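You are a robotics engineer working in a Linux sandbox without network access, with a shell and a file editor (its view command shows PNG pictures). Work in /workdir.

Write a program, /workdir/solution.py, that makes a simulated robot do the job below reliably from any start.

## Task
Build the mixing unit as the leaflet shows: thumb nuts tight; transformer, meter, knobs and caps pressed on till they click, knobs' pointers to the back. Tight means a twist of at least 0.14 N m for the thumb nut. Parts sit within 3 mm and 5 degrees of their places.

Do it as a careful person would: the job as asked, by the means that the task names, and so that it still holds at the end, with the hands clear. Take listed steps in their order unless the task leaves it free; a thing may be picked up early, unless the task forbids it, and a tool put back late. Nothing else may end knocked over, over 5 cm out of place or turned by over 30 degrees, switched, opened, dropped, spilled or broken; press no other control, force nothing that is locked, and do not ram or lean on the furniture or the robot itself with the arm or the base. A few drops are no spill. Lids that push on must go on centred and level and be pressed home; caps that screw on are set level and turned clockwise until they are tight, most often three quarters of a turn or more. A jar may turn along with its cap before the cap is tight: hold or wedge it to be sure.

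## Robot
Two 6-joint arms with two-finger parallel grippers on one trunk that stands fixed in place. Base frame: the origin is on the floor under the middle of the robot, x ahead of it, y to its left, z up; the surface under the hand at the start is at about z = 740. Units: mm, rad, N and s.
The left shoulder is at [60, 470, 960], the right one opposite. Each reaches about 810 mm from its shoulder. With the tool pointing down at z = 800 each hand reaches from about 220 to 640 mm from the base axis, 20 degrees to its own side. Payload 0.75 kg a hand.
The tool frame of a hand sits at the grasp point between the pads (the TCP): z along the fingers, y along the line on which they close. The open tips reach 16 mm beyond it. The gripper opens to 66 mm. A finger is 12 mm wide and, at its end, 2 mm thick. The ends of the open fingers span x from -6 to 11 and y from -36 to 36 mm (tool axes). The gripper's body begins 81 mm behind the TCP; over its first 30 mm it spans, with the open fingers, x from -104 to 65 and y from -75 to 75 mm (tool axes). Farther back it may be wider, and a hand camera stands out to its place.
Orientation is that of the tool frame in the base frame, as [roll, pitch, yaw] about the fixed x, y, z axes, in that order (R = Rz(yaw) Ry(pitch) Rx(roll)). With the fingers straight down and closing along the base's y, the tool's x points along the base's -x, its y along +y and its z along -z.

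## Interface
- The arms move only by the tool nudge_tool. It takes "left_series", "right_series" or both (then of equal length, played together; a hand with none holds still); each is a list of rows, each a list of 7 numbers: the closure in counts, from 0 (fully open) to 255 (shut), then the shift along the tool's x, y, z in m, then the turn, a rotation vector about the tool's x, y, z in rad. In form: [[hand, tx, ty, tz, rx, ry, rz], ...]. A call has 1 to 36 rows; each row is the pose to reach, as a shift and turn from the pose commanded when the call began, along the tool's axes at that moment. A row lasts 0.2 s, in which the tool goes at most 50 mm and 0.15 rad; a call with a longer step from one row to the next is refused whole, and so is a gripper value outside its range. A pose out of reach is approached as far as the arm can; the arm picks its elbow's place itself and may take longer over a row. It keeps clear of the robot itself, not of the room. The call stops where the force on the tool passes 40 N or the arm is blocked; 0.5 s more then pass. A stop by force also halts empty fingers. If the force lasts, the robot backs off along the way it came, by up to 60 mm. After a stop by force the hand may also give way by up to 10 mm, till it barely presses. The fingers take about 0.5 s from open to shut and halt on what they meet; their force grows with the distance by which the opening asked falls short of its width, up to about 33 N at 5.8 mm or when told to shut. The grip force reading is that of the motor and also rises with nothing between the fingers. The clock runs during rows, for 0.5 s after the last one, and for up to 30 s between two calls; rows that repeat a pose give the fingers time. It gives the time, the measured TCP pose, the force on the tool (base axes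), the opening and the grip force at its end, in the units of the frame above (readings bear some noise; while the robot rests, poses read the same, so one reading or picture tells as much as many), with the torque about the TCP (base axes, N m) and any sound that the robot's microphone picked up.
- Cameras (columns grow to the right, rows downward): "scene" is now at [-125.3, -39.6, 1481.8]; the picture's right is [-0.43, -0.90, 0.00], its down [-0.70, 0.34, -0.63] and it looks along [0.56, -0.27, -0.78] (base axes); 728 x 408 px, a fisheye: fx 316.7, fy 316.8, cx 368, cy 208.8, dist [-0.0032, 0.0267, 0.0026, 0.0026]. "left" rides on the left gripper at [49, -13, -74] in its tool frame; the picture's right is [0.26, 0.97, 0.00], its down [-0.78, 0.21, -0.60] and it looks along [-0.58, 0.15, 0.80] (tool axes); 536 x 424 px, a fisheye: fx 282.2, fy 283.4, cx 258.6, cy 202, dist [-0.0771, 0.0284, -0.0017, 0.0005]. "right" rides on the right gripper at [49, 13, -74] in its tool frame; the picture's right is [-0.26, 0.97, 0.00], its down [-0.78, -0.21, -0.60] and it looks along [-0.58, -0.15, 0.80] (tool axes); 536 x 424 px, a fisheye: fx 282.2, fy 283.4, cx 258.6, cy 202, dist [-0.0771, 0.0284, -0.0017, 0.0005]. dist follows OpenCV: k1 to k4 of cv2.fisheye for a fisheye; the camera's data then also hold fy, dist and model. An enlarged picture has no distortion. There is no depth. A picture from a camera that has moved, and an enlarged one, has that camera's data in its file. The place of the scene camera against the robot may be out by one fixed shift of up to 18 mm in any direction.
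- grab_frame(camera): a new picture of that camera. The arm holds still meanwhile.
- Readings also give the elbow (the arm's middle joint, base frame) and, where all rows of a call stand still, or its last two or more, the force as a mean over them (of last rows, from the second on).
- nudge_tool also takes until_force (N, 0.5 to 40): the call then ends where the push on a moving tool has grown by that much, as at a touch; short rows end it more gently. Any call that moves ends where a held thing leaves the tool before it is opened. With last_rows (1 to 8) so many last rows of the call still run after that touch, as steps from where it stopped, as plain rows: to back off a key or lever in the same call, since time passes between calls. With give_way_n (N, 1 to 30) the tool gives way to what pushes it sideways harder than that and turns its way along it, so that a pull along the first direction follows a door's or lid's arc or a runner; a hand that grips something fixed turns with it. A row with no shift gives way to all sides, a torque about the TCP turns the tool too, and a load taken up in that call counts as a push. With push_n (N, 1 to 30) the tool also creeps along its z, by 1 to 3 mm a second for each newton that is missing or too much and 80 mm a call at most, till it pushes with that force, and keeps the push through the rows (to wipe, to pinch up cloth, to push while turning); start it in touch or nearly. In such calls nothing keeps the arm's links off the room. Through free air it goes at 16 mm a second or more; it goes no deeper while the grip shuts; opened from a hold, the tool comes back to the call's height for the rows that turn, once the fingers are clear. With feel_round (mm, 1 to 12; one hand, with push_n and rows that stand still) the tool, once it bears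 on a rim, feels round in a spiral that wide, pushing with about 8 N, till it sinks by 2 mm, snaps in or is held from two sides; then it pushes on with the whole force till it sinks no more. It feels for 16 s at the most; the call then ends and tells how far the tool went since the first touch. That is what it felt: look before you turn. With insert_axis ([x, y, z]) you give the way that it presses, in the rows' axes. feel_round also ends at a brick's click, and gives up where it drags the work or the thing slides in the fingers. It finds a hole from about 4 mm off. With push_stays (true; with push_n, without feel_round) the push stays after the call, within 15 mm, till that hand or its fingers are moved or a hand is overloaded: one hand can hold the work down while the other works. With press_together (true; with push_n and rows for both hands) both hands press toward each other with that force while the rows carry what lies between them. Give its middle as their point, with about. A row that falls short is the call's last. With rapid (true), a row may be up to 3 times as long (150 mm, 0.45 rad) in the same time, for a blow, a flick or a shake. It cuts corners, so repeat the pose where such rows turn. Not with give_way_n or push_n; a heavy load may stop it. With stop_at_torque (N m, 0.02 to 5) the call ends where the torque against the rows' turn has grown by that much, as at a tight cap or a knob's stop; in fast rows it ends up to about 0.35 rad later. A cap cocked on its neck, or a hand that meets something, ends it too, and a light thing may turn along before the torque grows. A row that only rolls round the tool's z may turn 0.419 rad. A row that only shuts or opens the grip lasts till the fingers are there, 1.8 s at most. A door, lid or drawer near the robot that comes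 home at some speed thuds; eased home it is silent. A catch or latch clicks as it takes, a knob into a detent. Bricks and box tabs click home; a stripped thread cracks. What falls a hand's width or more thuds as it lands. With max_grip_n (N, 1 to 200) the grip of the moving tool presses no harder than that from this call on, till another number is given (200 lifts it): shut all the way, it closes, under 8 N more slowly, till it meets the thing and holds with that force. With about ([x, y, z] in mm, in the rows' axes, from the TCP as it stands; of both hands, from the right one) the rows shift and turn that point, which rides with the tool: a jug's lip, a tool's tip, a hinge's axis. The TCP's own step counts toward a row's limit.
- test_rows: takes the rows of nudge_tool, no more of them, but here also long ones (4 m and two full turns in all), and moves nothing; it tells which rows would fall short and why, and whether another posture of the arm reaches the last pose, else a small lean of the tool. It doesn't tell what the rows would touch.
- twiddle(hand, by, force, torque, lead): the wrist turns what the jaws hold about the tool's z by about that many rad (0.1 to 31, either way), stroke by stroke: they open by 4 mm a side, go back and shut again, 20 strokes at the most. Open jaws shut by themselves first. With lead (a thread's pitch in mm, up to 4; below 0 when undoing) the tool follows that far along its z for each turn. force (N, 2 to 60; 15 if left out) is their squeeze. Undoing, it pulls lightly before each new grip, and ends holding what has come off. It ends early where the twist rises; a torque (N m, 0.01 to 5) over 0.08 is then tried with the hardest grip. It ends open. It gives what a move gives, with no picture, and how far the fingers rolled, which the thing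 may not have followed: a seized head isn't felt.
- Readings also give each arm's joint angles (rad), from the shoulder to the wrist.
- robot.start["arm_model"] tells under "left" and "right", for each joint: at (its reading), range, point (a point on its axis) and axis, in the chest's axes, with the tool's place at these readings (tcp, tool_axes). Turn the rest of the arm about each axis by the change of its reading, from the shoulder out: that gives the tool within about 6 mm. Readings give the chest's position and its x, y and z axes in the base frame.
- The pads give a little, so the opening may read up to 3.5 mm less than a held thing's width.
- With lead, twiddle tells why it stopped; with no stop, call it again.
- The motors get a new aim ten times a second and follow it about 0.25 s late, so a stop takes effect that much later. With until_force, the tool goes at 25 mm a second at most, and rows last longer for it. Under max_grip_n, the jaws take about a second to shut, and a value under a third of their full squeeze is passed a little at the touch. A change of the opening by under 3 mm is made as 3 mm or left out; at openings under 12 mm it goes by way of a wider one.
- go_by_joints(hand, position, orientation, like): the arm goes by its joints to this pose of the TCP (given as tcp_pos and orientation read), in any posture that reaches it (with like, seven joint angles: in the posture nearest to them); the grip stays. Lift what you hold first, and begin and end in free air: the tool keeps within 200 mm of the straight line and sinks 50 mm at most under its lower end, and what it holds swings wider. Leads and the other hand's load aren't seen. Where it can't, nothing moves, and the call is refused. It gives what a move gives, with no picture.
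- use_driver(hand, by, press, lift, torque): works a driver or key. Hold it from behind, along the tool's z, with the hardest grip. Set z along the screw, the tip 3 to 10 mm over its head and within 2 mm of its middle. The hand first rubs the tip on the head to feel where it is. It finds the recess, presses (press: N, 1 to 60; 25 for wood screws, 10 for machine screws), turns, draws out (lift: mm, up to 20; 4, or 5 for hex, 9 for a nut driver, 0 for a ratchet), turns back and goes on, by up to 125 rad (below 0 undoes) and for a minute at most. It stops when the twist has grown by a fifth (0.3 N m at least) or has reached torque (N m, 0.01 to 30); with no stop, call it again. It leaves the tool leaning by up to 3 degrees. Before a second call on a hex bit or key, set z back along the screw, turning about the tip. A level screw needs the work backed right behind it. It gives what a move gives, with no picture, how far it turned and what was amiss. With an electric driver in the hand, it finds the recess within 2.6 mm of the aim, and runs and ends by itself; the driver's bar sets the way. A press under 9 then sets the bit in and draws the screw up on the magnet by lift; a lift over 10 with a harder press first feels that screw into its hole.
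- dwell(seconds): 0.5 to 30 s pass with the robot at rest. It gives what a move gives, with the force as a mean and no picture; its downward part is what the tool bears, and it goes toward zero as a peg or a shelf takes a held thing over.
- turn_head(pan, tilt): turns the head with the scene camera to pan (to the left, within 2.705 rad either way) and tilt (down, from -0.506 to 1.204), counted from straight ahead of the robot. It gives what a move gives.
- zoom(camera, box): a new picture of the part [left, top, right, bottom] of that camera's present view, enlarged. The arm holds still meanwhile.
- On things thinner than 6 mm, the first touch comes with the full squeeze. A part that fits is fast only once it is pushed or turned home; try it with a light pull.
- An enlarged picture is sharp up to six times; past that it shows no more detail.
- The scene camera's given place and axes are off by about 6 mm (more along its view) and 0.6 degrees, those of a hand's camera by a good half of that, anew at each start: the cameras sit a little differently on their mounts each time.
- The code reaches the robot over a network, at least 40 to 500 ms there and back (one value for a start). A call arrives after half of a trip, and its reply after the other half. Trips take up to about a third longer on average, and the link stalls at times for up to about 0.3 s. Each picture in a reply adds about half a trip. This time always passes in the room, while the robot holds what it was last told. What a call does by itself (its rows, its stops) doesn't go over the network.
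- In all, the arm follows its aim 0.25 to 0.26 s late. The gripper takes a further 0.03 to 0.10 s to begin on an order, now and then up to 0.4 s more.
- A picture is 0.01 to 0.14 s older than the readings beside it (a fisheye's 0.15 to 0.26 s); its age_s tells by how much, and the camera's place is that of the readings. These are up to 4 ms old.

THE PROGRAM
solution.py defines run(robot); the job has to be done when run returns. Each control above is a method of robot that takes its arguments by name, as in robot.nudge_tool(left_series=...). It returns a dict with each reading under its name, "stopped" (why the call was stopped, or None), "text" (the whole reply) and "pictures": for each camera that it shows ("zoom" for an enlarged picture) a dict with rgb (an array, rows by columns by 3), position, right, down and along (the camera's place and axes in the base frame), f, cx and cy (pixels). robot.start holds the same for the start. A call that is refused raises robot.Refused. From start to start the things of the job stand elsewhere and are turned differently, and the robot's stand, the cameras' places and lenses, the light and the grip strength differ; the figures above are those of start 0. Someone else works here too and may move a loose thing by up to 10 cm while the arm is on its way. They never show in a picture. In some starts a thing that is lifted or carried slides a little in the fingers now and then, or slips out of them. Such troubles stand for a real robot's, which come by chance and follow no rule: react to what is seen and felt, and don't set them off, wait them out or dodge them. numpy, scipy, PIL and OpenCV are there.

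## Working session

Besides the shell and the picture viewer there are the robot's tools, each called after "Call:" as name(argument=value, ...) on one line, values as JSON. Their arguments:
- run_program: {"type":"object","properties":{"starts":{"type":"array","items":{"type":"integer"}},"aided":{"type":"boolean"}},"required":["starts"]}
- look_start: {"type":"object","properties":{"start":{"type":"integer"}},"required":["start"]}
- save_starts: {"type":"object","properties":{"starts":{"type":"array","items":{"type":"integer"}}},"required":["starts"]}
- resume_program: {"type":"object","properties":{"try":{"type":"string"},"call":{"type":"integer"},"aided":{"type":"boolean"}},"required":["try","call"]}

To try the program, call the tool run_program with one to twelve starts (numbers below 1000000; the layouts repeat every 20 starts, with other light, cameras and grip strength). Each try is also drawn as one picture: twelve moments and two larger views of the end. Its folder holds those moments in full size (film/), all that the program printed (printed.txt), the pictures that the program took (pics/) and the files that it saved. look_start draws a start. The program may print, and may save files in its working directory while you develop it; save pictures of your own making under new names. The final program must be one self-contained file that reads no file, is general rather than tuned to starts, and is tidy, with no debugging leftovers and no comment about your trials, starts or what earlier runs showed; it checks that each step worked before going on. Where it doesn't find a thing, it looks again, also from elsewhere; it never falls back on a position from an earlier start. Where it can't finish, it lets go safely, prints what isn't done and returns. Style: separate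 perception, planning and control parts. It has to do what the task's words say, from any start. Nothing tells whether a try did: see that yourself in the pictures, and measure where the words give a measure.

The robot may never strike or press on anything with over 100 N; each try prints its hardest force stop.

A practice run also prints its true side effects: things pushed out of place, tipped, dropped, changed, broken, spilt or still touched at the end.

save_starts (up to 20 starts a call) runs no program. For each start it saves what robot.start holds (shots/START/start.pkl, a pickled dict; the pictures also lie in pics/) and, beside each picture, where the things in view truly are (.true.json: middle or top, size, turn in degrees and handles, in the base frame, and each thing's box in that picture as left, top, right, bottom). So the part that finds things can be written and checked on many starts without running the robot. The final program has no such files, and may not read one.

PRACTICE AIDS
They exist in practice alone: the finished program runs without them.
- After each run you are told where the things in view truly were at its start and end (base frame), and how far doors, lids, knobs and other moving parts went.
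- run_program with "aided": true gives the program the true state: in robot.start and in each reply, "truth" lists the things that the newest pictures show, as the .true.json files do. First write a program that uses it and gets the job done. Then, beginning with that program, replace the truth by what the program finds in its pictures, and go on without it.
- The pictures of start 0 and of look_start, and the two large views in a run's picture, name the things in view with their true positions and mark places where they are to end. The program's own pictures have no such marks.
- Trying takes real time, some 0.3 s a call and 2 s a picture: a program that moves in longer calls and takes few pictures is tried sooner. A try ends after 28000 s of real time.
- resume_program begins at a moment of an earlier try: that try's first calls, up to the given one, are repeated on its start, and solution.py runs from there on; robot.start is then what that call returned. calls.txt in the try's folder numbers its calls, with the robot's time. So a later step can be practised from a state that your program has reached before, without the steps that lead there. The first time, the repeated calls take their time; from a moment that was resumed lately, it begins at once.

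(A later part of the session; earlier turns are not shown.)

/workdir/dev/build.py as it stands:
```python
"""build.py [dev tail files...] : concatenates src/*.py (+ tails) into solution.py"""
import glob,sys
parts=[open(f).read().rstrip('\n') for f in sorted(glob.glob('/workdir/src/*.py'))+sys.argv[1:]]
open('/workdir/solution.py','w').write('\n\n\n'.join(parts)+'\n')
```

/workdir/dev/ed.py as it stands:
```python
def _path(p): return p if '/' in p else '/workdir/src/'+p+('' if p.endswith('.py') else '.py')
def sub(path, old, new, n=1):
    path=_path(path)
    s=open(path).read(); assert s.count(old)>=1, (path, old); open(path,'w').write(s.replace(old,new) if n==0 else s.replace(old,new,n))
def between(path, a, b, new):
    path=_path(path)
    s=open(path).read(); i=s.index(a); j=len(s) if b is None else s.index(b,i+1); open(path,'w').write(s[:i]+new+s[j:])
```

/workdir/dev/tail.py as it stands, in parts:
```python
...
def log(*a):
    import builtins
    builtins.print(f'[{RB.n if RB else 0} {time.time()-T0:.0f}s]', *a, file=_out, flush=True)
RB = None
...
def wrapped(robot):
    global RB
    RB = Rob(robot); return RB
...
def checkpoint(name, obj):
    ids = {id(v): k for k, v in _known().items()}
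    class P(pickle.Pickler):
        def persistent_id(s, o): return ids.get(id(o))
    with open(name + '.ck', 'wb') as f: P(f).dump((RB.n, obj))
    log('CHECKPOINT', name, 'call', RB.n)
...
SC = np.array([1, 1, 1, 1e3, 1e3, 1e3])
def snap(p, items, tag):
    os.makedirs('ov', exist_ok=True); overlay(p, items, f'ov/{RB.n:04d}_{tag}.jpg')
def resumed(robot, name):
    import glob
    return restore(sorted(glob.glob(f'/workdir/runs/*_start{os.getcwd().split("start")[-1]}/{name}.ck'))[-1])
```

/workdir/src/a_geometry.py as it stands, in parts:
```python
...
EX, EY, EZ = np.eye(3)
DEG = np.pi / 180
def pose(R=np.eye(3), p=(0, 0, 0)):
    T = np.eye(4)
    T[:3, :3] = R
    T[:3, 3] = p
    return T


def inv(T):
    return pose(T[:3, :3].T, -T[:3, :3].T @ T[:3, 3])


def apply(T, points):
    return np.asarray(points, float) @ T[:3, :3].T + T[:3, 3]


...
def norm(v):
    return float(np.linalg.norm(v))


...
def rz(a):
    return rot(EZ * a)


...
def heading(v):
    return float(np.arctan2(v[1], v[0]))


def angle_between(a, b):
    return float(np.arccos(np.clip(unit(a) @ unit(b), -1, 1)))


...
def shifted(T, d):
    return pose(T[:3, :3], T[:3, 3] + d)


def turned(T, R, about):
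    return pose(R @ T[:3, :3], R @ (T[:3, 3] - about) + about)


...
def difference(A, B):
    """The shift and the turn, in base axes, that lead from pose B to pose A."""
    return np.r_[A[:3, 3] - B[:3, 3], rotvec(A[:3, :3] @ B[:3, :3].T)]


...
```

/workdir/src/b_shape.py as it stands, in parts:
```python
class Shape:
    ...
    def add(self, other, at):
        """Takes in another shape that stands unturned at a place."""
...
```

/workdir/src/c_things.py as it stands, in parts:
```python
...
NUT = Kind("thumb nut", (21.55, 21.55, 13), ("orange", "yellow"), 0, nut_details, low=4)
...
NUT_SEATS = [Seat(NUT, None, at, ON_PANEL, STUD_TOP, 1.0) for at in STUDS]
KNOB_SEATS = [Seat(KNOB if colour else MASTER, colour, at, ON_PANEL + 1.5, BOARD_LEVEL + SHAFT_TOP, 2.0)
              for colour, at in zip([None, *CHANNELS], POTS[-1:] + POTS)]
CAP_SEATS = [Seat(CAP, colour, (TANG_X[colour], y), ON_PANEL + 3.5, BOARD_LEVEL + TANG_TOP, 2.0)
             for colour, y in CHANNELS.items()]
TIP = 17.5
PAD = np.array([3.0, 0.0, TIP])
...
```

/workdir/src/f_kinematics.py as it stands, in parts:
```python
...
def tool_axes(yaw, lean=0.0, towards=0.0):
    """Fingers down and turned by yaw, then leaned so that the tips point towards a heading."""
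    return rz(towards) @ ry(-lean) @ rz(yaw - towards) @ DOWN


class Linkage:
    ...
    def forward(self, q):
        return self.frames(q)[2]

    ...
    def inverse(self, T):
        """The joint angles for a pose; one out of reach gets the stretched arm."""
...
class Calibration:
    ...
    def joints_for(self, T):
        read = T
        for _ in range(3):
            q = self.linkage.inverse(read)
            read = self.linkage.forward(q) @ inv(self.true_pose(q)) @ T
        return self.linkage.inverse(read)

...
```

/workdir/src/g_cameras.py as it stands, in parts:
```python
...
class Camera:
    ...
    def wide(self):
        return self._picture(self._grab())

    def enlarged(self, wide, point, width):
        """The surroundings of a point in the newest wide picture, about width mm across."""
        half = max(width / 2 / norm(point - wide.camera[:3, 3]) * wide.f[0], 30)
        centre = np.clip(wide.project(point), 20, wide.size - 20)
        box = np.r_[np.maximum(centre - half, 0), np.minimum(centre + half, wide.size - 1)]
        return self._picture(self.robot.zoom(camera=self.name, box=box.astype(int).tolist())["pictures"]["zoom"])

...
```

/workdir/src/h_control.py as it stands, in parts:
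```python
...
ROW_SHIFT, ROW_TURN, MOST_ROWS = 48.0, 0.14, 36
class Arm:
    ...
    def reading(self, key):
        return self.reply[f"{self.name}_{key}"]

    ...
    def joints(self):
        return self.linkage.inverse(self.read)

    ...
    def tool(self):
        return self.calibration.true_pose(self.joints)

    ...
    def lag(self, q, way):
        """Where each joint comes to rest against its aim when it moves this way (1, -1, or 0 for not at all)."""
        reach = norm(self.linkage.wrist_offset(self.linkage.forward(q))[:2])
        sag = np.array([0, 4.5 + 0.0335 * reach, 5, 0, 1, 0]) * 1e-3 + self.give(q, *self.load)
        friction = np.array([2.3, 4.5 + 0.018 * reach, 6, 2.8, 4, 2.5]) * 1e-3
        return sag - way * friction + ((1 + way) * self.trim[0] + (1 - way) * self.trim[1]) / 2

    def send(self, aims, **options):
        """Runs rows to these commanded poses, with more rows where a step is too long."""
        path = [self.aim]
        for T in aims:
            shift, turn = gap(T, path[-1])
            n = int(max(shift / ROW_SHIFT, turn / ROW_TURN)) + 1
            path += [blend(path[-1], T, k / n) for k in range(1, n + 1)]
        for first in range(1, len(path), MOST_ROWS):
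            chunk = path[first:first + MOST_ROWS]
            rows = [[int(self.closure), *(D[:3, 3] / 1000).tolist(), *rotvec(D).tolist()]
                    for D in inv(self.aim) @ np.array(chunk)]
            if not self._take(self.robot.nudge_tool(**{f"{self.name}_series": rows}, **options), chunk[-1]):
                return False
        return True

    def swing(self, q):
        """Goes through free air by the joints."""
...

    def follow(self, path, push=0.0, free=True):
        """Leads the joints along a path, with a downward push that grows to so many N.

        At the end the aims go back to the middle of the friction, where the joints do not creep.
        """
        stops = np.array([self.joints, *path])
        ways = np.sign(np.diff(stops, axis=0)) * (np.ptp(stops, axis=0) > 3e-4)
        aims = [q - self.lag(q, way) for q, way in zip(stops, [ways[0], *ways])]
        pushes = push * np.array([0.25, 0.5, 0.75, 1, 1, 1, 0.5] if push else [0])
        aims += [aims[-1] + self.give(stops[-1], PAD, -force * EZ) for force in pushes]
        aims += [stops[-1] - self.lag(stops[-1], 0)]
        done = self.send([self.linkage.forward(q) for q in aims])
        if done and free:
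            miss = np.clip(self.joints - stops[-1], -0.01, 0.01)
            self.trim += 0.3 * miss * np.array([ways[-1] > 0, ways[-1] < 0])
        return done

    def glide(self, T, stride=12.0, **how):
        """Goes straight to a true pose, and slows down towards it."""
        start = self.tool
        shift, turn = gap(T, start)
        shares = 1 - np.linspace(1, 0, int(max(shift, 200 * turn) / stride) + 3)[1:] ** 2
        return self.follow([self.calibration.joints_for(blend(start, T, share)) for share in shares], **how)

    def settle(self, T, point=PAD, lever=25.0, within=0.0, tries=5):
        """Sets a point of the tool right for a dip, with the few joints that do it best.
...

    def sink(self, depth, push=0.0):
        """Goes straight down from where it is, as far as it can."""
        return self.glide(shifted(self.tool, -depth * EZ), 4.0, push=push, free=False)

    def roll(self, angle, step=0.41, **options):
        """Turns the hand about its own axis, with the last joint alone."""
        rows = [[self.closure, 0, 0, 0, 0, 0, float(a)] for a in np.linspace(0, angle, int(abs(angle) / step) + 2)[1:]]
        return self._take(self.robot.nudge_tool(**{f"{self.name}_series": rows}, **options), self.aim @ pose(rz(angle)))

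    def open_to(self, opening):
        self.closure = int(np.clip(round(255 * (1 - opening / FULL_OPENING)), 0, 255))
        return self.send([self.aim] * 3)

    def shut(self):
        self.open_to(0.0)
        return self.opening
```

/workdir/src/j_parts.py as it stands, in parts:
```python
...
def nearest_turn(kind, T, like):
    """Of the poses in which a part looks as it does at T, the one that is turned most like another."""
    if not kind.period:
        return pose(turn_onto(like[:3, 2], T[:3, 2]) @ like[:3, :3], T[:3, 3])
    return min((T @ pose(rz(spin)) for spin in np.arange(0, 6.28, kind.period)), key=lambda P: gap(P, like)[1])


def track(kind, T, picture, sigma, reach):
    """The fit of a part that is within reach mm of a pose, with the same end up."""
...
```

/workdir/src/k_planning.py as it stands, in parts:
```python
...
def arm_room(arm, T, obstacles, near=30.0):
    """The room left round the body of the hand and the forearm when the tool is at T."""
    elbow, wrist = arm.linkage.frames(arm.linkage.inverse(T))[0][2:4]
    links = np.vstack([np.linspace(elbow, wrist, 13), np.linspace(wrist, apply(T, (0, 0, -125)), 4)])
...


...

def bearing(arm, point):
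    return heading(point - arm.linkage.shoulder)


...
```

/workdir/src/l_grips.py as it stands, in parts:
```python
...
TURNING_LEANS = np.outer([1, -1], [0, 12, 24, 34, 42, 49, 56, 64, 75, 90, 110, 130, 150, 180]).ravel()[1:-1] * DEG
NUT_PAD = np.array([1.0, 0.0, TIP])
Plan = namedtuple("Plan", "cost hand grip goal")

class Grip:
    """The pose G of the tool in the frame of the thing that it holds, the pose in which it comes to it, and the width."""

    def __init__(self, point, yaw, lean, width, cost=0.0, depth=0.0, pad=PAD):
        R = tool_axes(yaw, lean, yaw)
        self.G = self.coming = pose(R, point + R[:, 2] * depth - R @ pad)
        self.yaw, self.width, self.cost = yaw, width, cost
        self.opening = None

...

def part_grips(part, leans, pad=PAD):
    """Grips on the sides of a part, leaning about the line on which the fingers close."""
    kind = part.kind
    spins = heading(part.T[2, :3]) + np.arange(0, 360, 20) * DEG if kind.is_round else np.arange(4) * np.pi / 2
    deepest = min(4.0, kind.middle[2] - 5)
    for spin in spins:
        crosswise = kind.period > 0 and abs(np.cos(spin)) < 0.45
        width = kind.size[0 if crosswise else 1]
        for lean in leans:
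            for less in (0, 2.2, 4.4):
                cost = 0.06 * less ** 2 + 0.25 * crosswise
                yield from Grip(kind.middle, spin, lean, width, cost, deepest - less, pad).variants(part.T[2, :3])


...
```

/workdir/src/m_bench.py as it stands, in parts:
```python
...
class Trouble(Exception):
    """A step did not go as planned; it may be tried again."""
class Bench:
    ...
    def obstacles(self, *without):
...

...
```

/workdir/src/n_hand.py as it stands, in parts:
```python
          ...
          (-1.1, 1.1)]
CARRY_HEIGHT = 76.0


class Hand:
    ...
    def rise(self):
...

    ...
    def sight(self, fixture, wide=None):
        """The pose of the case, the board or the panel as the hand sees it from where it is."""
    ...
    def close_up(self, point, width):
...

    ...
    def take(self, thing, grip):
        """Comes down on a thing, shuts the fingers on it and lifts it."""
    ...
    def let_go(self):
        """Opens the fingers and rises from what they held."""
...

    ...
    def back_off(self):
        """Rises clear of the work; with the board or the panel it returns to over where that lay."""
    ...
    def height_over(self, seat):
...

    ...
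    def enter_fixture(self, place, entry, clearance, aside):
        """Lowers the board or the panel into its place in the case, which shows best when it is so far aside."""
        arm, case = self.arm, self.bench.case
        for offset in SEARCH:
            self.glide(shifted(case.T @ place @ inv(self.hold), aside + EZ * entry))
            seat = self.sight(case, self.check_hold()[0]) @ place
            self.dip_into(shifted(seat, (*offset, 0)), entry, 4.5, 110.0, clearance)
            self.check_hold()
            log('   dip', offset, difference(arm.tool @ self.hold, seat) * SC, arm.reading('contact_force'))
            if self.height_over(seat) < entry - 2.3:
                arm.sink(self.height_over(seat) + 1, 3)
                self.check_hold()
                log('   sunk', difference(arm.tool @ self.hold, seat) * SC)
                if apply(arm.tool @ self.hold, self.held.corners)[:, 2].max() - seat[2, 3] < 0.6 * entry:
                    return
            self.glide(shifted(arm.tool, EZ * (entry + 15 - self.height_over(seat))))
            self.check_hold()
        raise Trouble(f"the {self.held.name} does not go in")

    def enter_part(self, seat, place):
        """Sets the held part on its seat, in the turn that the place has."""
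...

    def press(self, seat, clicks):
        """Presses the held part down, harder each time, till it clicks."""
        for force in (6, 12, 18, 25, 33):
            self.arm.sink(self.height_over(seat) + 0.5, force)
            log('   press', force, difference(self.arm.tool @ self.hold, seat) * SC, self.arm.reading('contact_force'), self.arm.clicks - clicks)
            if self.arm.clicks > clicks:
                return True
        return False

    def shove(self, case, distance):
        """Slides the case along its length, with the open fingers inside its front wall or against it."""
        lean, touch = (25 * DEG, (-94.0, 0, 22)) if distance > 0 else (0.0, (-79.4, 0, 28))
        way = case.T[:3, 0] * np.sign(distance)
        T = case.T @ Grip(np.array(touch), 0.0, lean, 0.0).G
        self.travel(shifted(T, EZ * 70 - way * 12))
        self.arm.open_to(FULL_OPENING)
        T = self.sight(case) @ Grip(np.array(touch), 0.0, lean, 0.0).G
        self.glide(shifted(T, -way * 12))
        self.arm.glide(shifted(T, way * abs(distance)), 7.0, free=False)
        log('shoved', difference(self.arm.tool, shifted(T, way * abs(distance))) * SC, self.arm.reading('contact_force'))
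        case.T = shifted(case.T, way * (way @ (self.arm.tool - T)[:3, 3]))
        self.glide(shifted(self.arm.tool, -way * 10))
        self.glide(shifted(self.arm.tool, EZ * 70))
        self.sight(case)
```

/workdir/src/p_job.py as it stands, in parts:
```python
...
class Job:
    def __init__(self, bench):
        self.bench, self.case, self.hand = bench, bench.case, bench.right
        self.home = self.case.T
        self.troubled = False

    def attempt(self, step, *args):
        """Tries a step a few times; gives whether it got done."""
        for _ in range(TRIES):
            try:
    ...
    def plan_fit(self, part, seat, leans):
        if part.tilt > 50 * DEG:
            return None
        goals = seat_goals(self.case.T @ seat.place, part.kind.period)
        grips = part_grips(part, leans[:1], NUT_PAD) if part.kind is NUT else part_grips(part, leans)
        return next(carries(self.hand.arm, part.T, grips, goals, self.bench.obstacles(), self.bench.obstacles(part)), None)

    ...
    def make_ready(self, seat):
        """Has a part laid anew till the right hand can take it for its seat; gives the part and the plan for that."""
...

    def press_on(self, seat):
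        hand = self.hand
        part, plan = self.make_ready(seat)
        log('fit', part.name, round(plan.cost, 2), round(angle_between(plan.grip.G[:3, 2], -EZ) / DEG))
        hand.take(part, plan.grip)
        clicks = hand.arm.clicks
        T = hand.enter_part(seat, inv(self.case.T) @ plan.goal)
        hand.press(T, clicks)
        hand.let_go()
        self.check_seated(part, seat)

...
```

```bash
cd /workdir; W=260 dev/o
```

```text
[503 44s] [ 0.14  1.38 -3.19  1.98 -8.01  6.37] [ 1.82 -0.06 23.65]
[504 48s] sunk lag [-1.67  9.42  7.14  2.45  0.83  4.63] q6 -0.13 tq [-0.12, 0.02, -0.17] F [0.2, 0.6, 2.6] 19.8 [-0.35 -0.01  4.87] t 658.0
[505 52s] turned lag [ -3.86   9.41  10.42   0.97  10.07 -11.5 ] q6 2.68 tq [0.09, -0.06, 0.03] F [-8.2, 0.6, 3.9] 19.3 [-0.14 -2.48  4.2 ] t 660.1
[507 54s] back lag [-0.18  9.65  7.34 -4.76 -1.42 15.18] q6 -2.68 tq [0.01, 0.1, 0.01] F [-0.7, -0.7, 1.5] 31.5 [ 2.41 -3.99  4.73] t 664.8
[510 56s] [('mixing unit panel', [468.0, -387.0, 809.0], [790.0, 828.0], -88.0, 0), ('thumb nut', [395.0, -508.0, 805.0], [799.0, 812.0], 86.0, 0)]
[512 64s] turned lag [  4.28  10.6    9.56   0.19  -0.53 -12.7 ] q6 2.69 tq [0.08, 0.11, 0.04] F [-0.5, 1.0, 0.3] 19.3 [ 2.67 -0.22  3.94] t 670.3
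[514 66s] back lag [-1.24 10.56  6.26  0.73  1.35  0.69] q6 -2.69 tq [-0.01, 0.11, 0.01] F [0.7, 0.4, -0.2] 31.5 [ 2.2  -3.46  4.65] t 675.0
[517 68s] [('mixing unit panel', [467.0, -387.0, 809.0], [790.0, 828.0], -88.0, 0), ('thumb nut', [394.0, -507.0, 805.0], [798.0, 811.0], 134.0, 0)]
[519 76s] turned lag [ 6.23 10.76  9.8   1.46 -2.72 -8.36] q6 2.69 tq [0.14, -0.07, 0.05] F [0.3, 0.8, 0.5] 19.3 [3.11 0.58 3.83] t 681.1
[521 79s] back lag [-0.12 10.76  7.86  0.6  -0.42  5.86] q6 -2.69 tq [-0.03, -0.06, 0.03] F [-0.1, 0.3, -1.2] 31.5 [ 1.89 -3.07  4.25] t 685.8
[524 81s] [('mixing unit panel', [467.0, -387.0, 809.0], [790.0, 828.0], -88.0, 0), ('thumb nut', [393.0, -507.0, 804.0], [797.0, 810.0], -177.0, 0)]
[526 90s] turned lag [ 6.53 11.17 11.    5.2  -0.68 -7.28] q6 2.7 tq [0.14, -0.15, 0.0] F [-1.0, 0.8, -0.2] 19.6 [2.14 1.34 3.46] t 691.3
[528 93s] back lag [ 1.5  10.72  8.4   1.53 -0.12  0.96] q6 -2.7 tq [-0.01, 0.11, 0.04] F [0.4, 0.4, -0.9] 31.5 [ 1.71 -2.36  4.16] t 696.0
[531 95s] [('mixing unit panel', [466.0, -386.0, 809.0], [790.0, 828.0], -89.0, 0), ('thumb nut', [392.0, -506.0, 803.0], [797.0, 810.0], -129.0, 0)]
[533 100s]    >> nudge_tool stopped in row 3 (right hand): the held thing left the tool; the commanded pose is now the measured one
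[533 100s] turned lag [0. 0. 0. 0. 0. 0.] q6 -1.82 tq [0.02, -0.01, 0.02] F [-0.5, -0.5, -0.1] 0.0 [  1.   -11.86   5.22] t 699.2
[533 100s] CHECKPOINT tight call 533
[534 101s] more lag [ -0.21   0.17  -0.33   2.75   0.71 -13.2 ] q6 -1.81 tq [-0.02, 0.1, 0.03] F [1.7, -0.2, 0.2] 0.0 [  0.99 -11.5    5.23] t 700.0
[535 102s] more lag [ -1.54  -0.16   0.22   6.32  -1.76 -20.13] q6 -1.81 tq [-0.03, 0.16, 0.03] F [0.9, 0.3, 1.2] 0.0 [  1.33 -11.41   5.2 ] t 700.8
[536 103s] more lag [-1.29 -0.49  0.84  1.25 -3.13 -1.21] q6 -1.77 tq [0.02, -0.05, -0.03] F [-0.5, 0.3, -0.5] 0.0 [  1.28 -12.09   5.19] t 701.5
[537 103s] more lag [ -2.27  -0.21   0.25   7.83   0.18 -18.94] q6 -1.78 tq [-0.05, -0.13, 0.07] F [-1.3, -1.0, 0.1] 0.0 [  0.84 -11.33   5.22] t 702.3
[538 104s] more lag [-1.47 -0.23  0.36  1.41 -0.33 -9.5 ] q6 -1.75 tq [0.04, 0.07, -0.02] F [-0.6, -0.5, 1.0] 0.0 [  0.79 -12.04   5.22] t 703.1
[539 104s] more lag [ -0.87  -0.54   0.89   4.77  -3.85 -10.34] q6 -1.74 tq [-0.02, 0.09, 0.02] F [-0.6, 0.0, 0.8] 0.0 [  1.44 -11.38   5.19] t 703.9
[540 105s] more lag [-0.68 -0.19 -0.25  2.81  3.22 -4.73] q6 -1.72 tq [-0.01, 0.07, 0.01] F [0.2, -0.3, 0.1] 0.0 [  0.27 -11.46   5.35] t 704.9
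[541 106s] more lag [ -1.93  -0.24   0.29   6.08   1.06 -20.34] q6 -1.72 tq [-0.03, 0.13, 0.01] F [0.3, -0.4, 1.6] 0.0 [  0.52 -11.39   5.23] t 705.6
[542 108s] more lag [ -2.29  -0.67   1.01   6.23  -0.21 -15.8 ] q6 -1.66 tq [-0.01, 0.07, 0.02] F [0.3, 0.1, 1.1] 0.0 [  0.44 -11.42   5.22] t 706.4
[543 109s] more lag [ -2.26  -0.33  -0.05   7.75   1.39 -19.88] q6 -1.62 tq [-0.04, 0.08, 0.07] F [-0.3, -0.4, 1.3] 0.0 [  0.45 -11.12   5.33] t 707.2
[544 111s] more lag [ -0.44  -0.39   0.1    3.15   1.2  -10.74] q6 -1.56 tq [-0.05, 0.05, 0.03] F [-0.9, -0.4, 0.6] 0.0 [  0.35 -11.15   5.33] t 708.0
[545 112s] more lag [ -1.29  -0.45   0.18   4.56   0.97 -12.6 ] q6 -1.51 tq [-0.02, 0.04, 0.04] F [0.6, -0.4, 0.7] 0.0 [  0.29 -11.13   5.33] t 708.7
[546 113s] more lag [ -1.59  -0.68   0.55   6.03   0.41 -19.95] q6 -1.47 tq [-0.01, 0.07, 0.0] F [0.2, 0.5, 0.7] 0.0 [  0.24 -10.93   5.32] t 709.5
[547 115s] more lag [-3.02 -0.6   0.48  0.84 -0.25 -6.63] q6 -1.4 tq [0.02, 0.05, -0.04] F [-0.4, -0.4, 1.2] 0.0 [  0.15 -12.12   5.32] t 710.2
[551 119s] [('mixing unit panel', [465.0, -386.0, 809.0], [790.0, 828.0], -90.0, 0), ('thumb nut', [388.0, -503.0, 803.0], [797.0, 810.0], -127.0, 0)]
```

```bash
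cd /workdir; cat > /tmp/ed1.py <<'EOF'
exec(open('/workdir/dev/ed.py').read())
between('h_control', '    def roll', '    def open_to', '''    def spin(self, T, centre, angle, step=0.4, **options):
        """Turns the hand from a true pose, clockwise about the upright through a point."""
        angles = np.linspace(0, angle, int(abs(angle) / step) + 2)[1:]
        path = [self.calibration.joints_for(turned(T, rz(-a), centre)) for a in angles]
        return self.send([self.linkage.forward(q - self.lag(q, 0)) for q in path], rapid=step > ROW_TURN, **options)

''')
sub('h_control', '''            n = int(max(shift / ROW_SHIFT, turn / ROW_TURN)) + 1
''', '''            n = int(max(shift / ROW_SHIFT, turn / ROW_TURN) / (3 if options.get("rapid") else 1)) + 1
''')
EOF
python3 /tmp/ed1.py
cat > dev/e15.py <<'EOF'
def tr(*names): return [(t['name'], t['centre'], t['foot_top_z'], t['yaw'], t['tilt']) for t in RB.lasttruth if any(n in t['name'] for n in names) and t['centre'][2] > 785]
def run(robot):
    robot = wrapped(robot); j = resumed(robot, 'nutin'); b = j.bench; hand = b.right; arm = hand.arm; T = j.T
    def st(tag):
        log(tag, 'lag', (arm.joints - arm.linkage.inverse(arm.aim)) * 1e3, 'q6', round(arm.joints[5], 2), 'tq', arm.reading('torque'), 'F', arm.reading('contact_force'), arm.opening, (arm.tool @ hand.hold)[:3, 3] - T[:3, 3], 't', arm.reply['t'])
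    try:
        arm.sink(4, 3); st('sunk')
        nut = arm.tool @ hand.hold
        for k in range(12):
            free = arm.spin(arm.tool, nut[:3, 3], 2.7 - arm.joints[5], stop_at_torque=0.15); st('turned')
            if not free:
                checkpoint('tight', j)
                for tq in (0.15, 0.15, 0.25, 0.4):
                    arm.spin(arm.tool, nut[:3, 3], 0.5, 0.04, stop_at_torque=tq); st(f'more {tq}')
                break
            arm.open_to(31)
            ready = pose(tool_axes(heading(-arm.tool[:, 0])), (0, 0, 0)); ready[:3, 3] = nut[:3, 3] + EZ * 4.5 - ready[:3, :3] @ PAD
            arm.spin(ready, nut[:3, 3], -2.7 - arm.joints[5]); st('back')
            pic = hand.close_up(nut[:3, 3], 70)
            fit = track(NUT, nut, pic, [3, 3, 1.0, 0.005, 0.005, 0.1], 4); nut = fit.T
            snap(pic, [(NUT.shape, nut)], 'tw'); log('nut', round(fit.score, 2), nut[:3, 3] - T[:3, 3], 'in tool', apply(inv(arm.tool), nut[:3, 3]), tr('nut', 'panel'))
            ready = pose(tool_axes(heading(-arm.tool[:, 0])), (0, 0, 0)); ready[:3, 3] = nut[:3, 3] + EZ * 4.5 - ready[:3, :3] @ PAD
            arm.settle(ready, within=1.0, tries=2); log('in tool', apply(inv(arm.tool), nut[:3, 3]))
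            arm.shut()
        arm.open_to(31); snap(hand.close_up(T[:3, 3], 70), [], 'tw'); log(tr('nut', 'panel'))
    except Exception:
        log(traceback.format_exc())
EOF
python3 dev/build.py dev/tail.py dev/e15.py
```

```text
(no output)
```

Call:
resume_program(try="026_start106", call=503, aided=true)

```text
start 106: the program ran to its end; ended at 762 s after 72 calls; force stops 0; side effects: none; picture: runs/028_start106/film.png
truly, at the start (base frame, mm): circuit board middle [534.0, -43.0, 771.0], turned -90.0 degrees; mixing unit panel middle [529.0, -648.0, 766.0], turned -90.0 degrees; copper transformer middle [296.0, -14.0, 760.0], turned 95.0 degrees; level meter middle [445.0, 99.0, 758.0], turned -153.0 degrees; gain knob middle [270.0, -790.0, 750.0], turned 113.0 degrees; fader cap middle [379.0, -658.0, 755.0], turned -107.0 degrees; thumb nut middle [424.0, -54.0, 754.0], turned 115.0 degrees; gain knob middle [389.0, -533.0, 756.0], turned -98.0 degrees; fader cap middle [404.0, -776.0, 755.0], turned 10.0 degrees; thumb nut middle [510.0, 103.0, 750.0], turned 178.0 degrees; gain knob middle [303.0, -677.0, 756.0], turned 69.0 degrees; fader cap middle [384.0, -727.0, 755.0], turned -124.0 degrees; thumb nut middle [372.0, -57.0, 754.0], turned -65.0 degrees; gain knob middle [340.0, -604.0, 756.0], turned -128.0 degrees; fader cap middle [294.0, -544.0, 755.0], turned 129.0 degrees; thumb nut middle [381.0, 52.0, 754.0], turned 46.0 degrees
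truly, at the end (base frame, mm): circuit board middle [457.0, -380.0, 783.0], turned -93.0 degrees; mixing unit panel middle [457.0, -380.0, 809.0], turned -93.0 degrees; level meter middle [481.0, -456.0, 779.0], turned -93.0 degrees; gain knob middle [270.0, -790.0, 750.0], turned 113.0 degrees; fader cap middle [379.0, -658.0, 755.0], turned -107.0 degrees; thumb nut middle [424.0, -54.0, 754.0], turned 115.0 degrees; gain knob middle [389.0, -533.0, 756.0], turned -98.0 degrees; fader cap middle [404.0, -776.0, 755.0], turned 10.0 degrees; thumb nut middle [510.0, 103.0, 750.0], turned 178.0 degrees; gain knob middle [303.0, -677.0, 756.0], turned 69.0 degrees; fader cap middle [384.0, -727.0, 755.0], turned -124.0 degrees; thumb nut middle [373.0, -493.0, 801.0], turned -149.0 degrees; gain knob middle [340.0, -604.0, 756.0], turned -128.0 degrees; fader cap middle [294.0, -544.0, 755.0], turned 129.0 degrees; thumb nut middle [381.0, 52.0, 754.0], turned 46.0 degrees; master knob middle [386.0, -176.0, 756.0], turned 62.0 degrees
```

```bash
cd /workdir; W=260 dev/o
```

```text
[504 6s] sunk lag [-1.63  9.69  7.19  2.34  0.55  8.75] q6 -0.12 tq [-0.1, -0.01, -0.14] F [-1.0, 0.7, 4.1] 19.8 [-0.35 -0.01  4.77] t 658.0
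[505 10s] turned lag [-6.73 20.06  0.05 -1.08  7.1  -6.91] q6 2.69 tq [0.12, 0.15, -0.02] F [0.5, -1.7, 1.0] 19.6 [-0.15 -2.33  4.4 ] t 660.2
[507 13s] back lag [ 1.2  22.06  2.4  -1.16  0.44  5.22] q6 -2.67 tq [0.0, 0.09, 0.04] F [3.9, -1.0, -1.4] 31.5 [-0.69  0.9   1.69] t 665.0
[510 15s] nut 0.88 [-1.25 -0.19  4.36] in tool [ 3.06  2.81 20.91] [('mixing unit panel', [468.0, -387.0, 809.0], [790.0, 828.0], -88.0, 0), ('thumb nut', [395.0, -508.0, 805.0], [799.0, 812.0], 84.0, 0)]
[511 15s] in tool [ 1.57  0.46 23.75]
[513 24s] turned lag [ -2.89  15.52   7.47   4.72  10.94 -11.17] q6 2.67 tq [0.16, 0.28, 0.0] F [-2.4, -0.4, 5.1] 19.6 [-3.77 -1.45  3.41] t 672.1
[515 28s] back lag [ 2.23 22.41 -1.69  0.53  3.06  5.67] q6 -2.67 tq [-0.03, 0.04, 0.03] F [2.5, -0.8, -1.7] 31.5 [-0.46  1.24  1.78] t 676.8
[518 29s] nut 0.9 [-3.58  1.13  3.79] in tool [ 0.12  3.46 21.5 ] [('mixing unit panel', [466.0, -386.0, 809.0], [790.0, 828.0], -88.0, 0), ('thumb nut', [392.0, -506.0, 805.0], [798.0, 811.0], 144.0, 0)]
[520 31s] in tool [ 3.38  0.62 21.57]
[522 39s] turned lag [ -2.09  12.22  13.32  10.15   5.4  -22.25] q6 2.69 tq [0.25, -0.06, 0.04] F [-5.2, 0.7, 1.1] 20.7 [-7.7   0.39  1.16] t 685.3
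[524 43s] back lag [ 2.1  20.31  1.7   1.24  3.1   4.05] q6 -2.71 tq [-0.03, 0.14, 0.06] F [3.4, -0.5, -1.4] 30.8 [-4.01  2.56  1.2 ] t 690.0
[527 45s] nut 0.89 [-6.92  3.24  3.05] in tool [-0.03  2.31 21.66] [('mixing unit panel', [465.0, -385.0, 809.0], [790.0, 828.0], -89.0, 0), ('thumb nut', [389.0, -504.0, 804.0], [798.0, 811.0], -135.0, 0)]
[529 47s] in tool [ 2.62 -0.1  23.09]
[531 55s] turned lag [ 1.16 12.23 10.95  3.03  7.56 -5.46] q6 2.7 tq [0.25, -0.14, 0.01] F [-3.4, -0.1, 0.7] 19.6 [-10.38   2.6    2.16] t 698.4
[533 58s] back lag [-0.02 20.52  4.92  1.2  -4.14 -1.22] q6 -2.72 tq [-0.01, 0.16, 0.0] F [3.3, -0.5, -1.0] 31.5 [-7.53  4.04 -0.6 ] t 703.0
[536 60s] nut 0.86 [-9.98  5.17  2.45] in tool [-0.04  1.72 20.41] [('mixing unit panel', [463.0, -384.0, 809.0], [790.0, 828.0], -90.0, 0), ('thumb nut', [386.0, -502.0, 803.0], [797.0, 810.0], -88.0, 0)]
[538 61s] in tool [ 3.4   0.64 21.39]
[540 69s] turned lag [ 0.71 12.88 10.28  1.24  4.92 -8.98] q6 2.7 tq [0.26, -0.1, 0.05] F [-4.1, 1.0, 0.5] 19.6 [-13.54   4.17  -0.6 ] t 712.0
[542 73s] back lag [ 5.91 19.54  1.83 -2.99  1.31 15.75] q6 -2.69 tq [0.0, 0.12, -0.03] F [3.6, -1.1, -2.1] 31.5 [-10.09   7.16  -0.28] t 716.6
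[545 74s] nut 0.9 [-12.46   7.09   1.65] in tool [ 0.74  2.54 21.43] [('mixing unit panel', [462.0, -383.0, 809.0], [790.0, 828.0], -91.0, 0), ('thumb nut', [384.0, -500.0, 803.0], [796.0, 809.0], -33.0, 0)]
[547 75s] in tool [ 3.06  0.26 22.21]
[549 84s] turned lag [ -0.85  12.71   9.46   6.25   9.08 -12.67] q6 2.69 tq [0.28, 0.12, 0.02] F [-6.1, 0.7, 5.0] 20.7 [-16.06   6.09  -0.51] t 724.9
[551 87s] back lag [ 3.49 20.13  0.32 -0.41  3.19  4.89] q6 -2.71 tq [-0.05, 0.14, 0.01] F [3.5, -0.1, -1.5] 30.8 [-12.58   8.6   -1.06] t 729.7
[554 90s] nut 0.88 [-15.72   9.01   0.98] in tool [-0.04  2.64 21.5 ] [('mixing unit panel', [460.0, -383.0, 809.0], [790.0, 828.0], -92.0, 0), ('thumb nut', [380.0, -498.0, 802.0], [796.0, 809.0], 31.0, 0)]
[556 91s] in tool [ 3.29 -0.37 22.21]
[558 101s] turned lag [ -1.5   12.32  10.01   2.1   -0.05 -13.77] q6 2.7 tq [0.21, 0.07, 0.08] F [-3.3, 0.0, 2.8] 19.6 [-18.08   7.19  -1.11] t 738.4
[560 104s] back lag [ 1.38 20.92  0.77 -1.56  0.18 12.46] q6 -2.7 tq [0.01, 0.11, -0.05] F [3.3, -0.5, -0.8] 31.5 [-15.77   9.64  -2.26] t 743.1
[563 106s] nut 0.9 [-17.39  10.37   0.4 ] in tool [ 0.99  1.8  20.64] [('mixing unit panel', [460.0, -382.0, 809.0], [790.0, 828.0], -92.0, 0), ('thumb nut', [379.0, -497.0, 801.0], [795.0, 808.0], 88.0, 0)]
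[565 107s] in tool [ 3.02  0.02 22.06]
[567 117s]    >> nudge_tool stopped in row 12 (right hand): the torque grew by the amount asked; the commanded pose is now the measured one
[567 117s] turned lag [0. 0. 0. 0. 0. 0.] q6 1.11 tq [-0.05, 0.19, -0.3] F [0.7, 0.3, 0.6] 19.6 [-17.98   9.89  -1.65] t 751.3
[567 117s] CHECKPOINT tight call 567
[568 119s]    >> nudge_tool stopped in row 5 (right hand): the torque grew by the amount asked; the commanded pose is now the measured one
[568 119s] more 0.15 lag [0. 0. 0. 0. 0. 0.] q6 1.17 tq [0.05, 0.15, -0.16] F [2.3, -0.7, 0.4] 19.6 [-18.11   9.94  -1.54] t 752.8
[569 122s]    >> nudge_tool stopped in row 4 (right hand): the torque grew by the amount asked; the commanded pose is now the measured one
[569 122s] more 0.15 lag [0. 0. 0. 0. 0. 0.] q6 1.21 tq [0.05, 0.12, -0.15] F [2.2, 0.7, 1.0] 19.6 [-18.86  10.19  -1.52] t 754.1
[570 124s]    >> nudge_tool stopped in row 4 (right hand): the torque grew by the amount asked; the commanded pose is now the measured one
[570 124s] more 0.25 lag [0. 0. 0. 0. 0. 0.] q6 1.28 tq [0.06, 0.12, -0.1] F [2.4, 0.5, 0.3] 19.6 [-19.72  10.42  -1.7 ] t 755.8
[571 129s] more 0.4 lag [ -2.81   9.62   9.21  -7.61   3.91 -41.7 ] q6 1.74 tq [-0.09, -0.14, 0.3] F [-5.3, -1.0, -1.5] 20.7 [-21.49   9.62  -1.33] t 760.2
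[575 132s] [('mixing unit panel', [457.0, -380.0, 809.0], [790.0, 828.0], -93.0, 0), ('thumb nut', [373.0, -493.0, 801.0], [794.0, 807.0], -149.0, 0)]
```

```bash
cd /workdir; cat > dev/e15.py <<'EOF'
def tr(*names): return [(t['name'], t['centre'], t['foot_top_z'], t['yaw'], t['tilt']) for t in RB.lasttruth if any(n in t['name'] for n in names) and t['centre'][2] > 785]
def run(robot):
    robot = wrapped(robot); j = resumed(robot, 'tight'); b = j.bench; hand = b.right; arm = hand.arm; T = j.T
    def st(tag):
        hand.camera.wide()
        log(tag, 'lag', (arm.joints - arm.linkage.inverse(arm.aim))[3:] * 1e3, 'q6', round(arm.joints[5], 3), 'tq', arm.reading('torque'), arm.opening, [t[3] for t in tr('nut', 'panel')])
    try:
        arm.aim = arm.linkage.forward(arm.joints - arm.lag(arm.joints, 0)); arm.send([arm.aim]); st('0')
        for d in [0.03] * 14 + [-0.03] * 12:
            arm.send([arm.aim @ pose(rz(d))] * 3); st(d)
    except Exception:
        log(traceback.format_exc())
EOF
python3 dev/build.py dev/tail.py dev/e15.py
```

```text
(no output)
```

Call:
resume_program(try="028_start106", call=567, aided=true)

```text
start 106: the program ran to its end; ended at 788 s after 81 calls; force stops 0; side effects: mx nut2 is still touched; picture: runs/029_start106/film.png
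truly, at the start (base frame, mm): circuit board middle [534.0, -43.0, 771.0], turned -90.0 degrees; mixing unit panel middle [529.0, -648.0, 766.0], turned -90.0 degrees; copper transformer middle [296.0, -14.0, 760.0], turned 95.0 degrees; level meter middle [445.0, 99.0, 758.0], turned -153.0 degrees; gain knob middle [270.0, -790.0, 750.0], turned 113.0 degrees; fader cap middle [379.0, -658.0, 755.0], turned -107.0 degrees; thumb nut middle [424.0, -54.0, 754.0], turned 115.0 degrees; gain knob middle [389.0, -533.0, 756.0], turned -98.0 degrees; fader cap middle [404.0, -776.0, 755.0], turned 10.0 degrees; thumb nut middle [510.0, 103.0, 750.0], turned 178.0 degrees; gain knob middle [303.0, -677.0, 756.0], turned 69.0 degrees; fader cap middle [384.0, -727.0, 755.0], turned -124.0 degrees; thumb nut middle [372.0, -57.0, 754.0], turned -65.0 degrees; gain knob middle [340.0, -604.0, 756.0], turned -128.0 degrees; fader cap middle [294.0, -544.0, 755.0], turned 129.0 degrees; thumb nut middle [381.0, 52.0, 754.0], turned 46.0 degrees
truly, at the end (base frame, mm): circuit board middle [458.0, -381.0, 783.0], turned -93.0 degrees; mixing unit panel middle [458.0, -381.0, 809.0], turned -93.0 degrees; level meter middle [482.0, -456.0, 779.0], turned -93.0 degrees; fader cap middle [379.0, -658.0, 755.0], turned -107.0 degrees; thumb nut middle [424.0, -54.0, 754.0], turned 115.0 degrees; gain knob middle [389.0, -533.0, 756.0], turned -98.0 degrees; fader cap middle [404.0, -776.0, 755.0], turned 10.0 degrees; thumb nut middle [510.0, 103.0, 750.0], turned 178.0 degrees; gain knob middle [303.0, -677.0, 756.0], turned 69.0 degrees; fader cap middle [384.0, -727.0, 755.0], turned -124.0 degrees; thumb nut middle [375.0, -495.0, 801.0], turned -143.0 degrees;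 gain knob middle [340.0, -604.0, 756.0], turned -128.0 degrees; fader cap middle [294.0, -544.0, 755.0], turned 129.0 degrees; thumb nut middle [381.0, 52.0, 754.0], turned 46.0 degrees; master knob middle [386.0, -176.0, 756.0], turned 62.0 degrees; mixing unit case middle [457.0, -382.0, 776.0], turned -93.0 degrees
```

```bash
cd /workdir; W=260 dev/o
```

```text
[570 99s] 0 lag [  4.35  -4.97 -13.86] q6 1.102 tq [0.0, 0.06, -0.21] 19.6 [-93.0, -137.0]
[573 102s] 0.03 lag [ 10.65  -4.24 -56.28] q6 1.09 tq [-0.18, -0.06, 0.04] 19.6 [-93.0, -137.0]
[576 105s] 0.03 lag [  8.29  -4.36 -72.94] q6 1.103 tq [-0.17, -0.05, 0.14] 19.6 [-93.0, -137.0]
[579 107s] 0.03 lag [  7.99  -2.45 -78.21] q6 1.128 tq [-0.12, -0.1, 0.27] 19.6 [-93.0, -138.0]
[582 110s] 0.03 lag [  6.05  -3.76 -84.61] q6 1.151 tq [0.01, 0.25, 0.29] 19.6 [-93.0, -138.0]
[585 113s] 0.03 lag [  5.89  -1.52 -91.58] q6 1.174 tq [-0.11, -0.18, 0.34] 19.6 [-93.0, -139.0]
[588 116s] 0.03 lag [  2.66  -1.44 -88.09] q6 1.208 tq [-0.07, 0.07, 0.33] 19.6 [-93.0, -140.0]
[591 119s] 0.03 lag [ -0.27  -0.79 -86.09] q6 1.24 tq [0.07, 0.09, 0.31] 19.6 [-93.0, -142.0]
[594 122s] 0.03 lag [   2.33   -1.9  -100.98] q6 1.255 tq [-0.08, 0.13, 0.42] 19.6 [-93.0, -142.0]
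[597 124s] 0.03 lag [  3.58  -1.9  -97.43] q6 1.288 tq [-0.09, 0.07, 0.44] 19.6 [-93.0, -144.0]
[600 127s] 0.03 lag [ -1.42  -1.02 -91.19] q6 1.325 tq [-0.01, -0.13, 0.36] 19.6 [-93.0, -145.0]
[603 130s] 0.03 lag [  -0.75   -1.9  -101.28] q6 1.345 tq [-0.07, 0.11, 0.51] 19.8 [-93.0, -146.0]
[606 133s] 0.03 lag [   1.96   -1.39 -106.35] q6 1.37 tq [-0.06, 0.07, 0.5] 19.8 [-93.0, -147.0]
[609 136s] 0.03 lag [   3.32   -3.01 -106.63] q6 1.399 tq [-0.04, 0.11, 0.51] 20.0 [-93.0, -148.0]
[612 138s] 0.03 lag [ -2.13  -2.15 -86.35] q6 1.45 tq [0.01, -0.04, 0.35] 20.0 [-93.0, -149.0]
[615 141s] -0.03 lag [  0.07  -2.23 -55.47] q6 1.45 tq [0.01, -0.1, 0.13] 20.0 [-93.0, -149.0]
[618 143s] -0.03 lag [  2.21  -1.42 -48.31] q6 1.428 tq [-0.01, 0.13, 0.08] 20.0 [-93.0, -149.0]
[621 146s] -0.03 lag [  6.48  -1.23 -59.52] q6 1.386 tq [-0.06, 0.0, 0.13] 19.8 [-93.0, -149.0]
[624 149s] -0.03 lag [ 10.37  -1.8  -54.72] q6 1.361 tq [-0.01, 0.1, 0.01] 19.6 [-93.0, -149.0]
[627 153s] -0.03 lag [  7.03  -2.19 -35.42] q6 1.35 tq [0.05, 0.06, -0.07] 19.6 [-93.0, -149.0]
[630 156s] -0.03 lag [ 11.01  -1.57 -32.81] q6 1.323 tq [0.12, 0.11, -0.14] 19.6 [-93.0, -149.0]
[633 160s] -0.03 lag [ 10.17  -1.17 -19.06] q6 1.307 tq [0.05, 0.1, -0.26] 19.6 [-93.0, -148.0]
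[636 163s] -0.03 lag [  9.71  -2.75 -14.7 ] q6 1.281 tq [-0.01, 0.0, -0.25] 19.6 [-93.0, -148.0]
[639 166s] -0.03 lag [ 9.79 -0.67 -9.  ] q6 1.257 tq [-0.02, 0.05, -0.33] 19.6 [-93.0, -147.0]
[642 169s] -0.03 lag [10.1  -1.91 -4.08] q6 1.232 tq [-0.11, 0.23, -0.39] 19.6 [-93.0, -147.0]
[645 172s] -0.03 lag [10.62 -2.79 -9.28] q6 1.197 tq [0.06, 0.0, -0.34] 19.6 [-93.0, -145.0]
[648 175s] -0.03 lag [10.75 -3.31 -8.08] q6 1.168 tq [-0.14, 0.26, -0.34] 19.6 [-93.0, -143.0]
```

```bash
cd /workdir; cat > /tmp/ed1.py <<'EOF'
exec(open('/workdir/dev/ed.py').read())
between('h_control', '    def follow', '    def glide', '''    def follow(self, path, free=True, **options):
        """Leads the joints along a path. At its end the aims go to the middle of the friction, where nothing creeps."""
        stops = np.array([self.joints, *path])
        ways = np.sign(np.diff(stops, axis=0)) * (np.ptp(stops, axis=0) > 3e-4)
        aims = [q - self.lag(q, way) for q, way in zip([*stops, stops[-1]], [ways[0], *ways, 0])]
        done = self.send([self.linkage.forward(q) for q in aims], **options)
        if done and free:
            miss = np.clip(self.joints - stops[-1], -0.01, 0.01)
            self.trim += 0.3 * miss * np.array([ways[-1] > 0, ways[-1] < 0])
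        return done

''')
between('h_control', '    def sink', '    def open_to', '''    def sink(self, depth):
        """Goes straight down from where it is, as far as it can."""
        return self.glide(shifted(self.tool, -depth * EZ), 4.0, free=False)

    def press(self, T, force):
        """Goes down to a true pose just below, bears on with about so many N, and eases off."""
        q = self.calibration.joints_for(T)
        give = self.give(q, PAD, -force * EZ)
        way = np.tanh((q - self.calibration.joints_for(shifted(T, EZ * 5))) / 0.002)
        aims = [q - self.lag(q, way) + share * give for share in (0, 0.25, 0.5, 0.75, 1, 1, 1, 0.5)]
        return self.send([self.linkage.forward(aim) for aim in [*aims, q - self.lag(q, 0)]])

    def spin(self, T, centre, angle, step=0.38, shift=np.zeros(3), **options):
        """Turns the hand from a true pose, clockwise about the upright through a point, and shifts it on the way."""
        shares = np.linspace(0, 1, int(abs(angle) / step) + 2)[1:]
        path = [self.calibration.joints_for(shifted(turned(T, rz(-angle * s), centre), shift * s)) for s in shares]
        return self.follow(path, free=False, rapid=True, **options)

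    def twist(self, angle):
        """Winds the wrist's aim on clockwise; gives the torque against that in N m."""
        self.send([self.aim @ pose(rz(angle))] * 4)
        return self.reading("torque")[2]

''')
sub('k_planning', '''def bearing(''', '''def free_turn(arm, T, centre, sense, obstacles):
    """How far the hand can turn about the upright through a point; sense is 1 for clockwise and -1 for the other way."""
    def is_blocked(P):
        return abs(arm.linkage.inverse(P)[5]) > 2.8 or arm_room(arm, P, obstacles, 12) < 12

    angles = sense * np.arange(0, 5.8, 0.1)
    return next((a for a, b in zip(angles, angles[1:]) if is_blocked(turned(T, rz(-b), centre))), angles[-1])


def bearing(''')
sub('l_grips', 'NUT_PAD = np.array([1.0, 0.0, TIP])\n', '')
sub('l_grips', ', depth=0.0, pad=PAD):', ', depth=0.0):')
sub('l_grips', 'R @ pad)', 'R @ PAD)')
sub('l_grips', 'def part_grips(part, leans, pad=PAD):', 'def part_grips(part, leans):')
sub('l_grips', 'deepest - less, pad)', 'deepest - less)')
sub('p_job', '''part_grips(part, leans[:1], NUT_PAD) if part.kind is NUT else part_grips(part, leans)''', '''part_grips(part, leans)''')
sub('n_hand', 'arm.sink(self.height_over(seat) + 1, 3)', 'arm.sink(self.height_over(seat) + 2)')
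between('n_hand', '    def press(', '    def shove', '''    def press(self, T):
        """Presses down to a pose of the tool, harder each time; gives whether something clicked."""
        clicks = self.arm.clicks
        for force in PRESSES:
            free = self.arm.press(T, force)
            log('   press', force, difference(self.arm.tool, T) * SC, self.arm.reading('contact_force'), self.arm.clicks - clicks)
            if self.arm.clicks > clicks or not free:
                break
        return self.arm.clicks > clicks

    def look_at_mounted(self, part, seat):
        """Finds a part that has been set on its seat; gives its pose against that seat."""
        case = self.bench.case
        wide = self.camera.wide()
        T = self.sight(case, wide) @ seat.place
        close = self.camera.enlarged(wide, apply(T, part.kind.middle), 62)
        close.blockers = close.blockers + [(case.shape, T @ inv(seat.place), -0.3)]
        fits = [track(part.kind, T @ pose(p=EZ * height), close, [0.7, 0.7, 3, 0.015, 0.015, 0.1], 1.5)
                for height in np.linspace(0, seat.entry, 3)]
        fit = max(fits, key=lambda fit: fit.score)
        part.T = nearest_turn(part.kind, fit.T, T)
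        log('   mounted', part.name, [round(f.score, 2) for f in fits], difference(part.T, T) * SC, [(t['name'], t['centre'], t['foot_top_z'], t['yaw'], t['tilt']) for t in RB.lasttruth if norm(np.array(t['centre']) - part.centre) < 18])
        snap(close, [(part.shape, fit.T)], 'mounted')
        return inv(T) @ part.T if fit.score > 0.55 else None

    def screw_down(self, nut, level):
        """Turns the nut between the open fingers down its stud, stroke by stroke, till it is tight."""
        arm, around, home = self.arm, self.bench.obstacles(), nut.centre

        def round_nut():
            return Grip(nut.centre - EZ * 4, heading(-arm.tool[:, 0]), 0.0, 0.0).G

        for _ in range(14):
            arm.spin(round_nut(), nut.centre, free_turn(arm, round_nut(), nut.centre, -1, around))
            fit = track(NUT, nut.T, self.close_up(nut.centre, 70), [3, 3, 1, 0.005, 0.005, 0.1], 4)
            if fit.score < 0.55:
                raise Trouble("the thumb nut is no longer between the fingers")
            nut.T = fit.T
            arm.settle(round_nut(), within=1.0, tries=2)
            if abs(arm.shut() - NUT.size[0]) > 4:
                raise Trouble("the fingers did not close on the thumb nut")
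            is_low = nut.T[2, 3] < level + 1.4
            turn = free_turn(arm, arm.tool, nut.centre, 1, around)
            back = np.clip(home - nut.centre, (-3, -3, 0), (3, 3, 0)) - EZ * 1.5
            free = arm.spin(arm.tool, nut.centre, turn, 0.16 if is_low else 0.38, back, stop_at_torque=0.12)
            log('   stroke', round(fit.score, 2), nut.centre - home, round(nut.T[2, 3] - level, 2), round(turn, 1), free, arm.reading('torque'), arm.opening)
            is_tight = not free and self.tighten(free_turn(arm, arm.tool, nut.centre, 1, around))
            arm.open_to(NUT.size[0] + 10)
            if is_tight:
                return
            if not free:
                arm.swing(arm.calibration.joints_for(round_nut()))
        raise Trouble("the thumb nut does not get tight")

    def tighten(self, room):
        """Twists on in small steps; gives whether the nut has withstood the full twist twice in a row."""
        torques = [0.0]
        while min(torques[-2:]) < TIGHT and len(torques) * TWIST_STEP < min(room + 0.2, 0.6):
            torques.append(self.arm.twist(TWIST_STEP))
        log('   tighten', torques)
        return min(torques[-2:]) >= TIGHT

''')
sub('n_hand', 'CARRY_HEIGHT = 76.0', '''CARRY_HEIGHT = 76.0
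PRESSES = (8, 15, 22, 29, 35)
TIGHT, TWIST_STEP = 0.24, 0.05''')
sub('p_job', '''        self.troubled = False

    def attempt''', '''        self.troubled = False
        self.mounted = {}
        self.clicked = set()

    def attempt''')
between('p_job', '    def press_on', None, '''    def set_on(self, seat):
        """Fetches a part, sets it on its seat and presses it."""
        hand = self.hand
        part, plan = self.make_ready(seat)
        log('fit', part.name, round(plan.cost, 2), round(angle_between(plan.grip.G[:3, 2], -EZ) / DEG))
        hand.take(part, plan.grip)
        clicks = hand.arm.clicks
        T = hand.enter_part(seat, inv(self.case.T) @ plan.goal)
        if part.kind is NUT:
            hand.arm.sink(hand.height_over(T) - 3)
        else:
            hand.arm.sink(hand.height_over(T))
            log('   sunk', difference(hand.arm.tool @ hand.hold, T) * SC)
            if hand.arm.clicks > clicks or hand.press(shifted(hand.arm.tool, -EZ * hand.height_over(T))):
                self.clicked.add(seat)
        self.mounted[seat] = part
        hand.let_go()

    def fit_part(self, seat):
        hand = self.hand
        if seat not in self.mounted:
            self.set_on(seat)
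        part = self.mounted[seat]
        offset = hand.look_at_mounted(part, seat)
        if part.kind is NUT:
            T = Grip(part.centre - EZ * 4, heading(-hand.arm.tool[:, 0]), 0.0, 0.0).G
            hand.glide(shifted(T, EZ * 14))
            hand.glide(T)
            hand.screw_down(part, part.T[2, 3] - offset[2, 3])
            hand.rise()
            hand.look_at_mounted(part, seat)
        self.bench.parts.remove(part)
        self.case.shape.add(part.shape, seat.place[:3, 3])
''')
EOF
python3 /tmp/ed1.py
cat > dev/e16.py <<'EOF'
TRIES = 2
def run(robot):
    robot = wrapped(robot); j = resumed(robot, 'panel'); j.troubled = False; b = j.bench; j.mounted = {}; j.clicked = set()
    try:
        b.right.back_off()
        for k, seat in enumerate([KNOB_SEATS[0], KNOB_SEATS[2], CAP_SEATS[0], NUT_SEATS[0]]):
            assert j.attempt(j.fit_part, seat); checkpoint(f's{k}', j)
    except Exception:
        log(traceback.format_exc())
EOF
python3 dev/build.py dev/tail.py dev/e16.py
```

```text
(no output)
```

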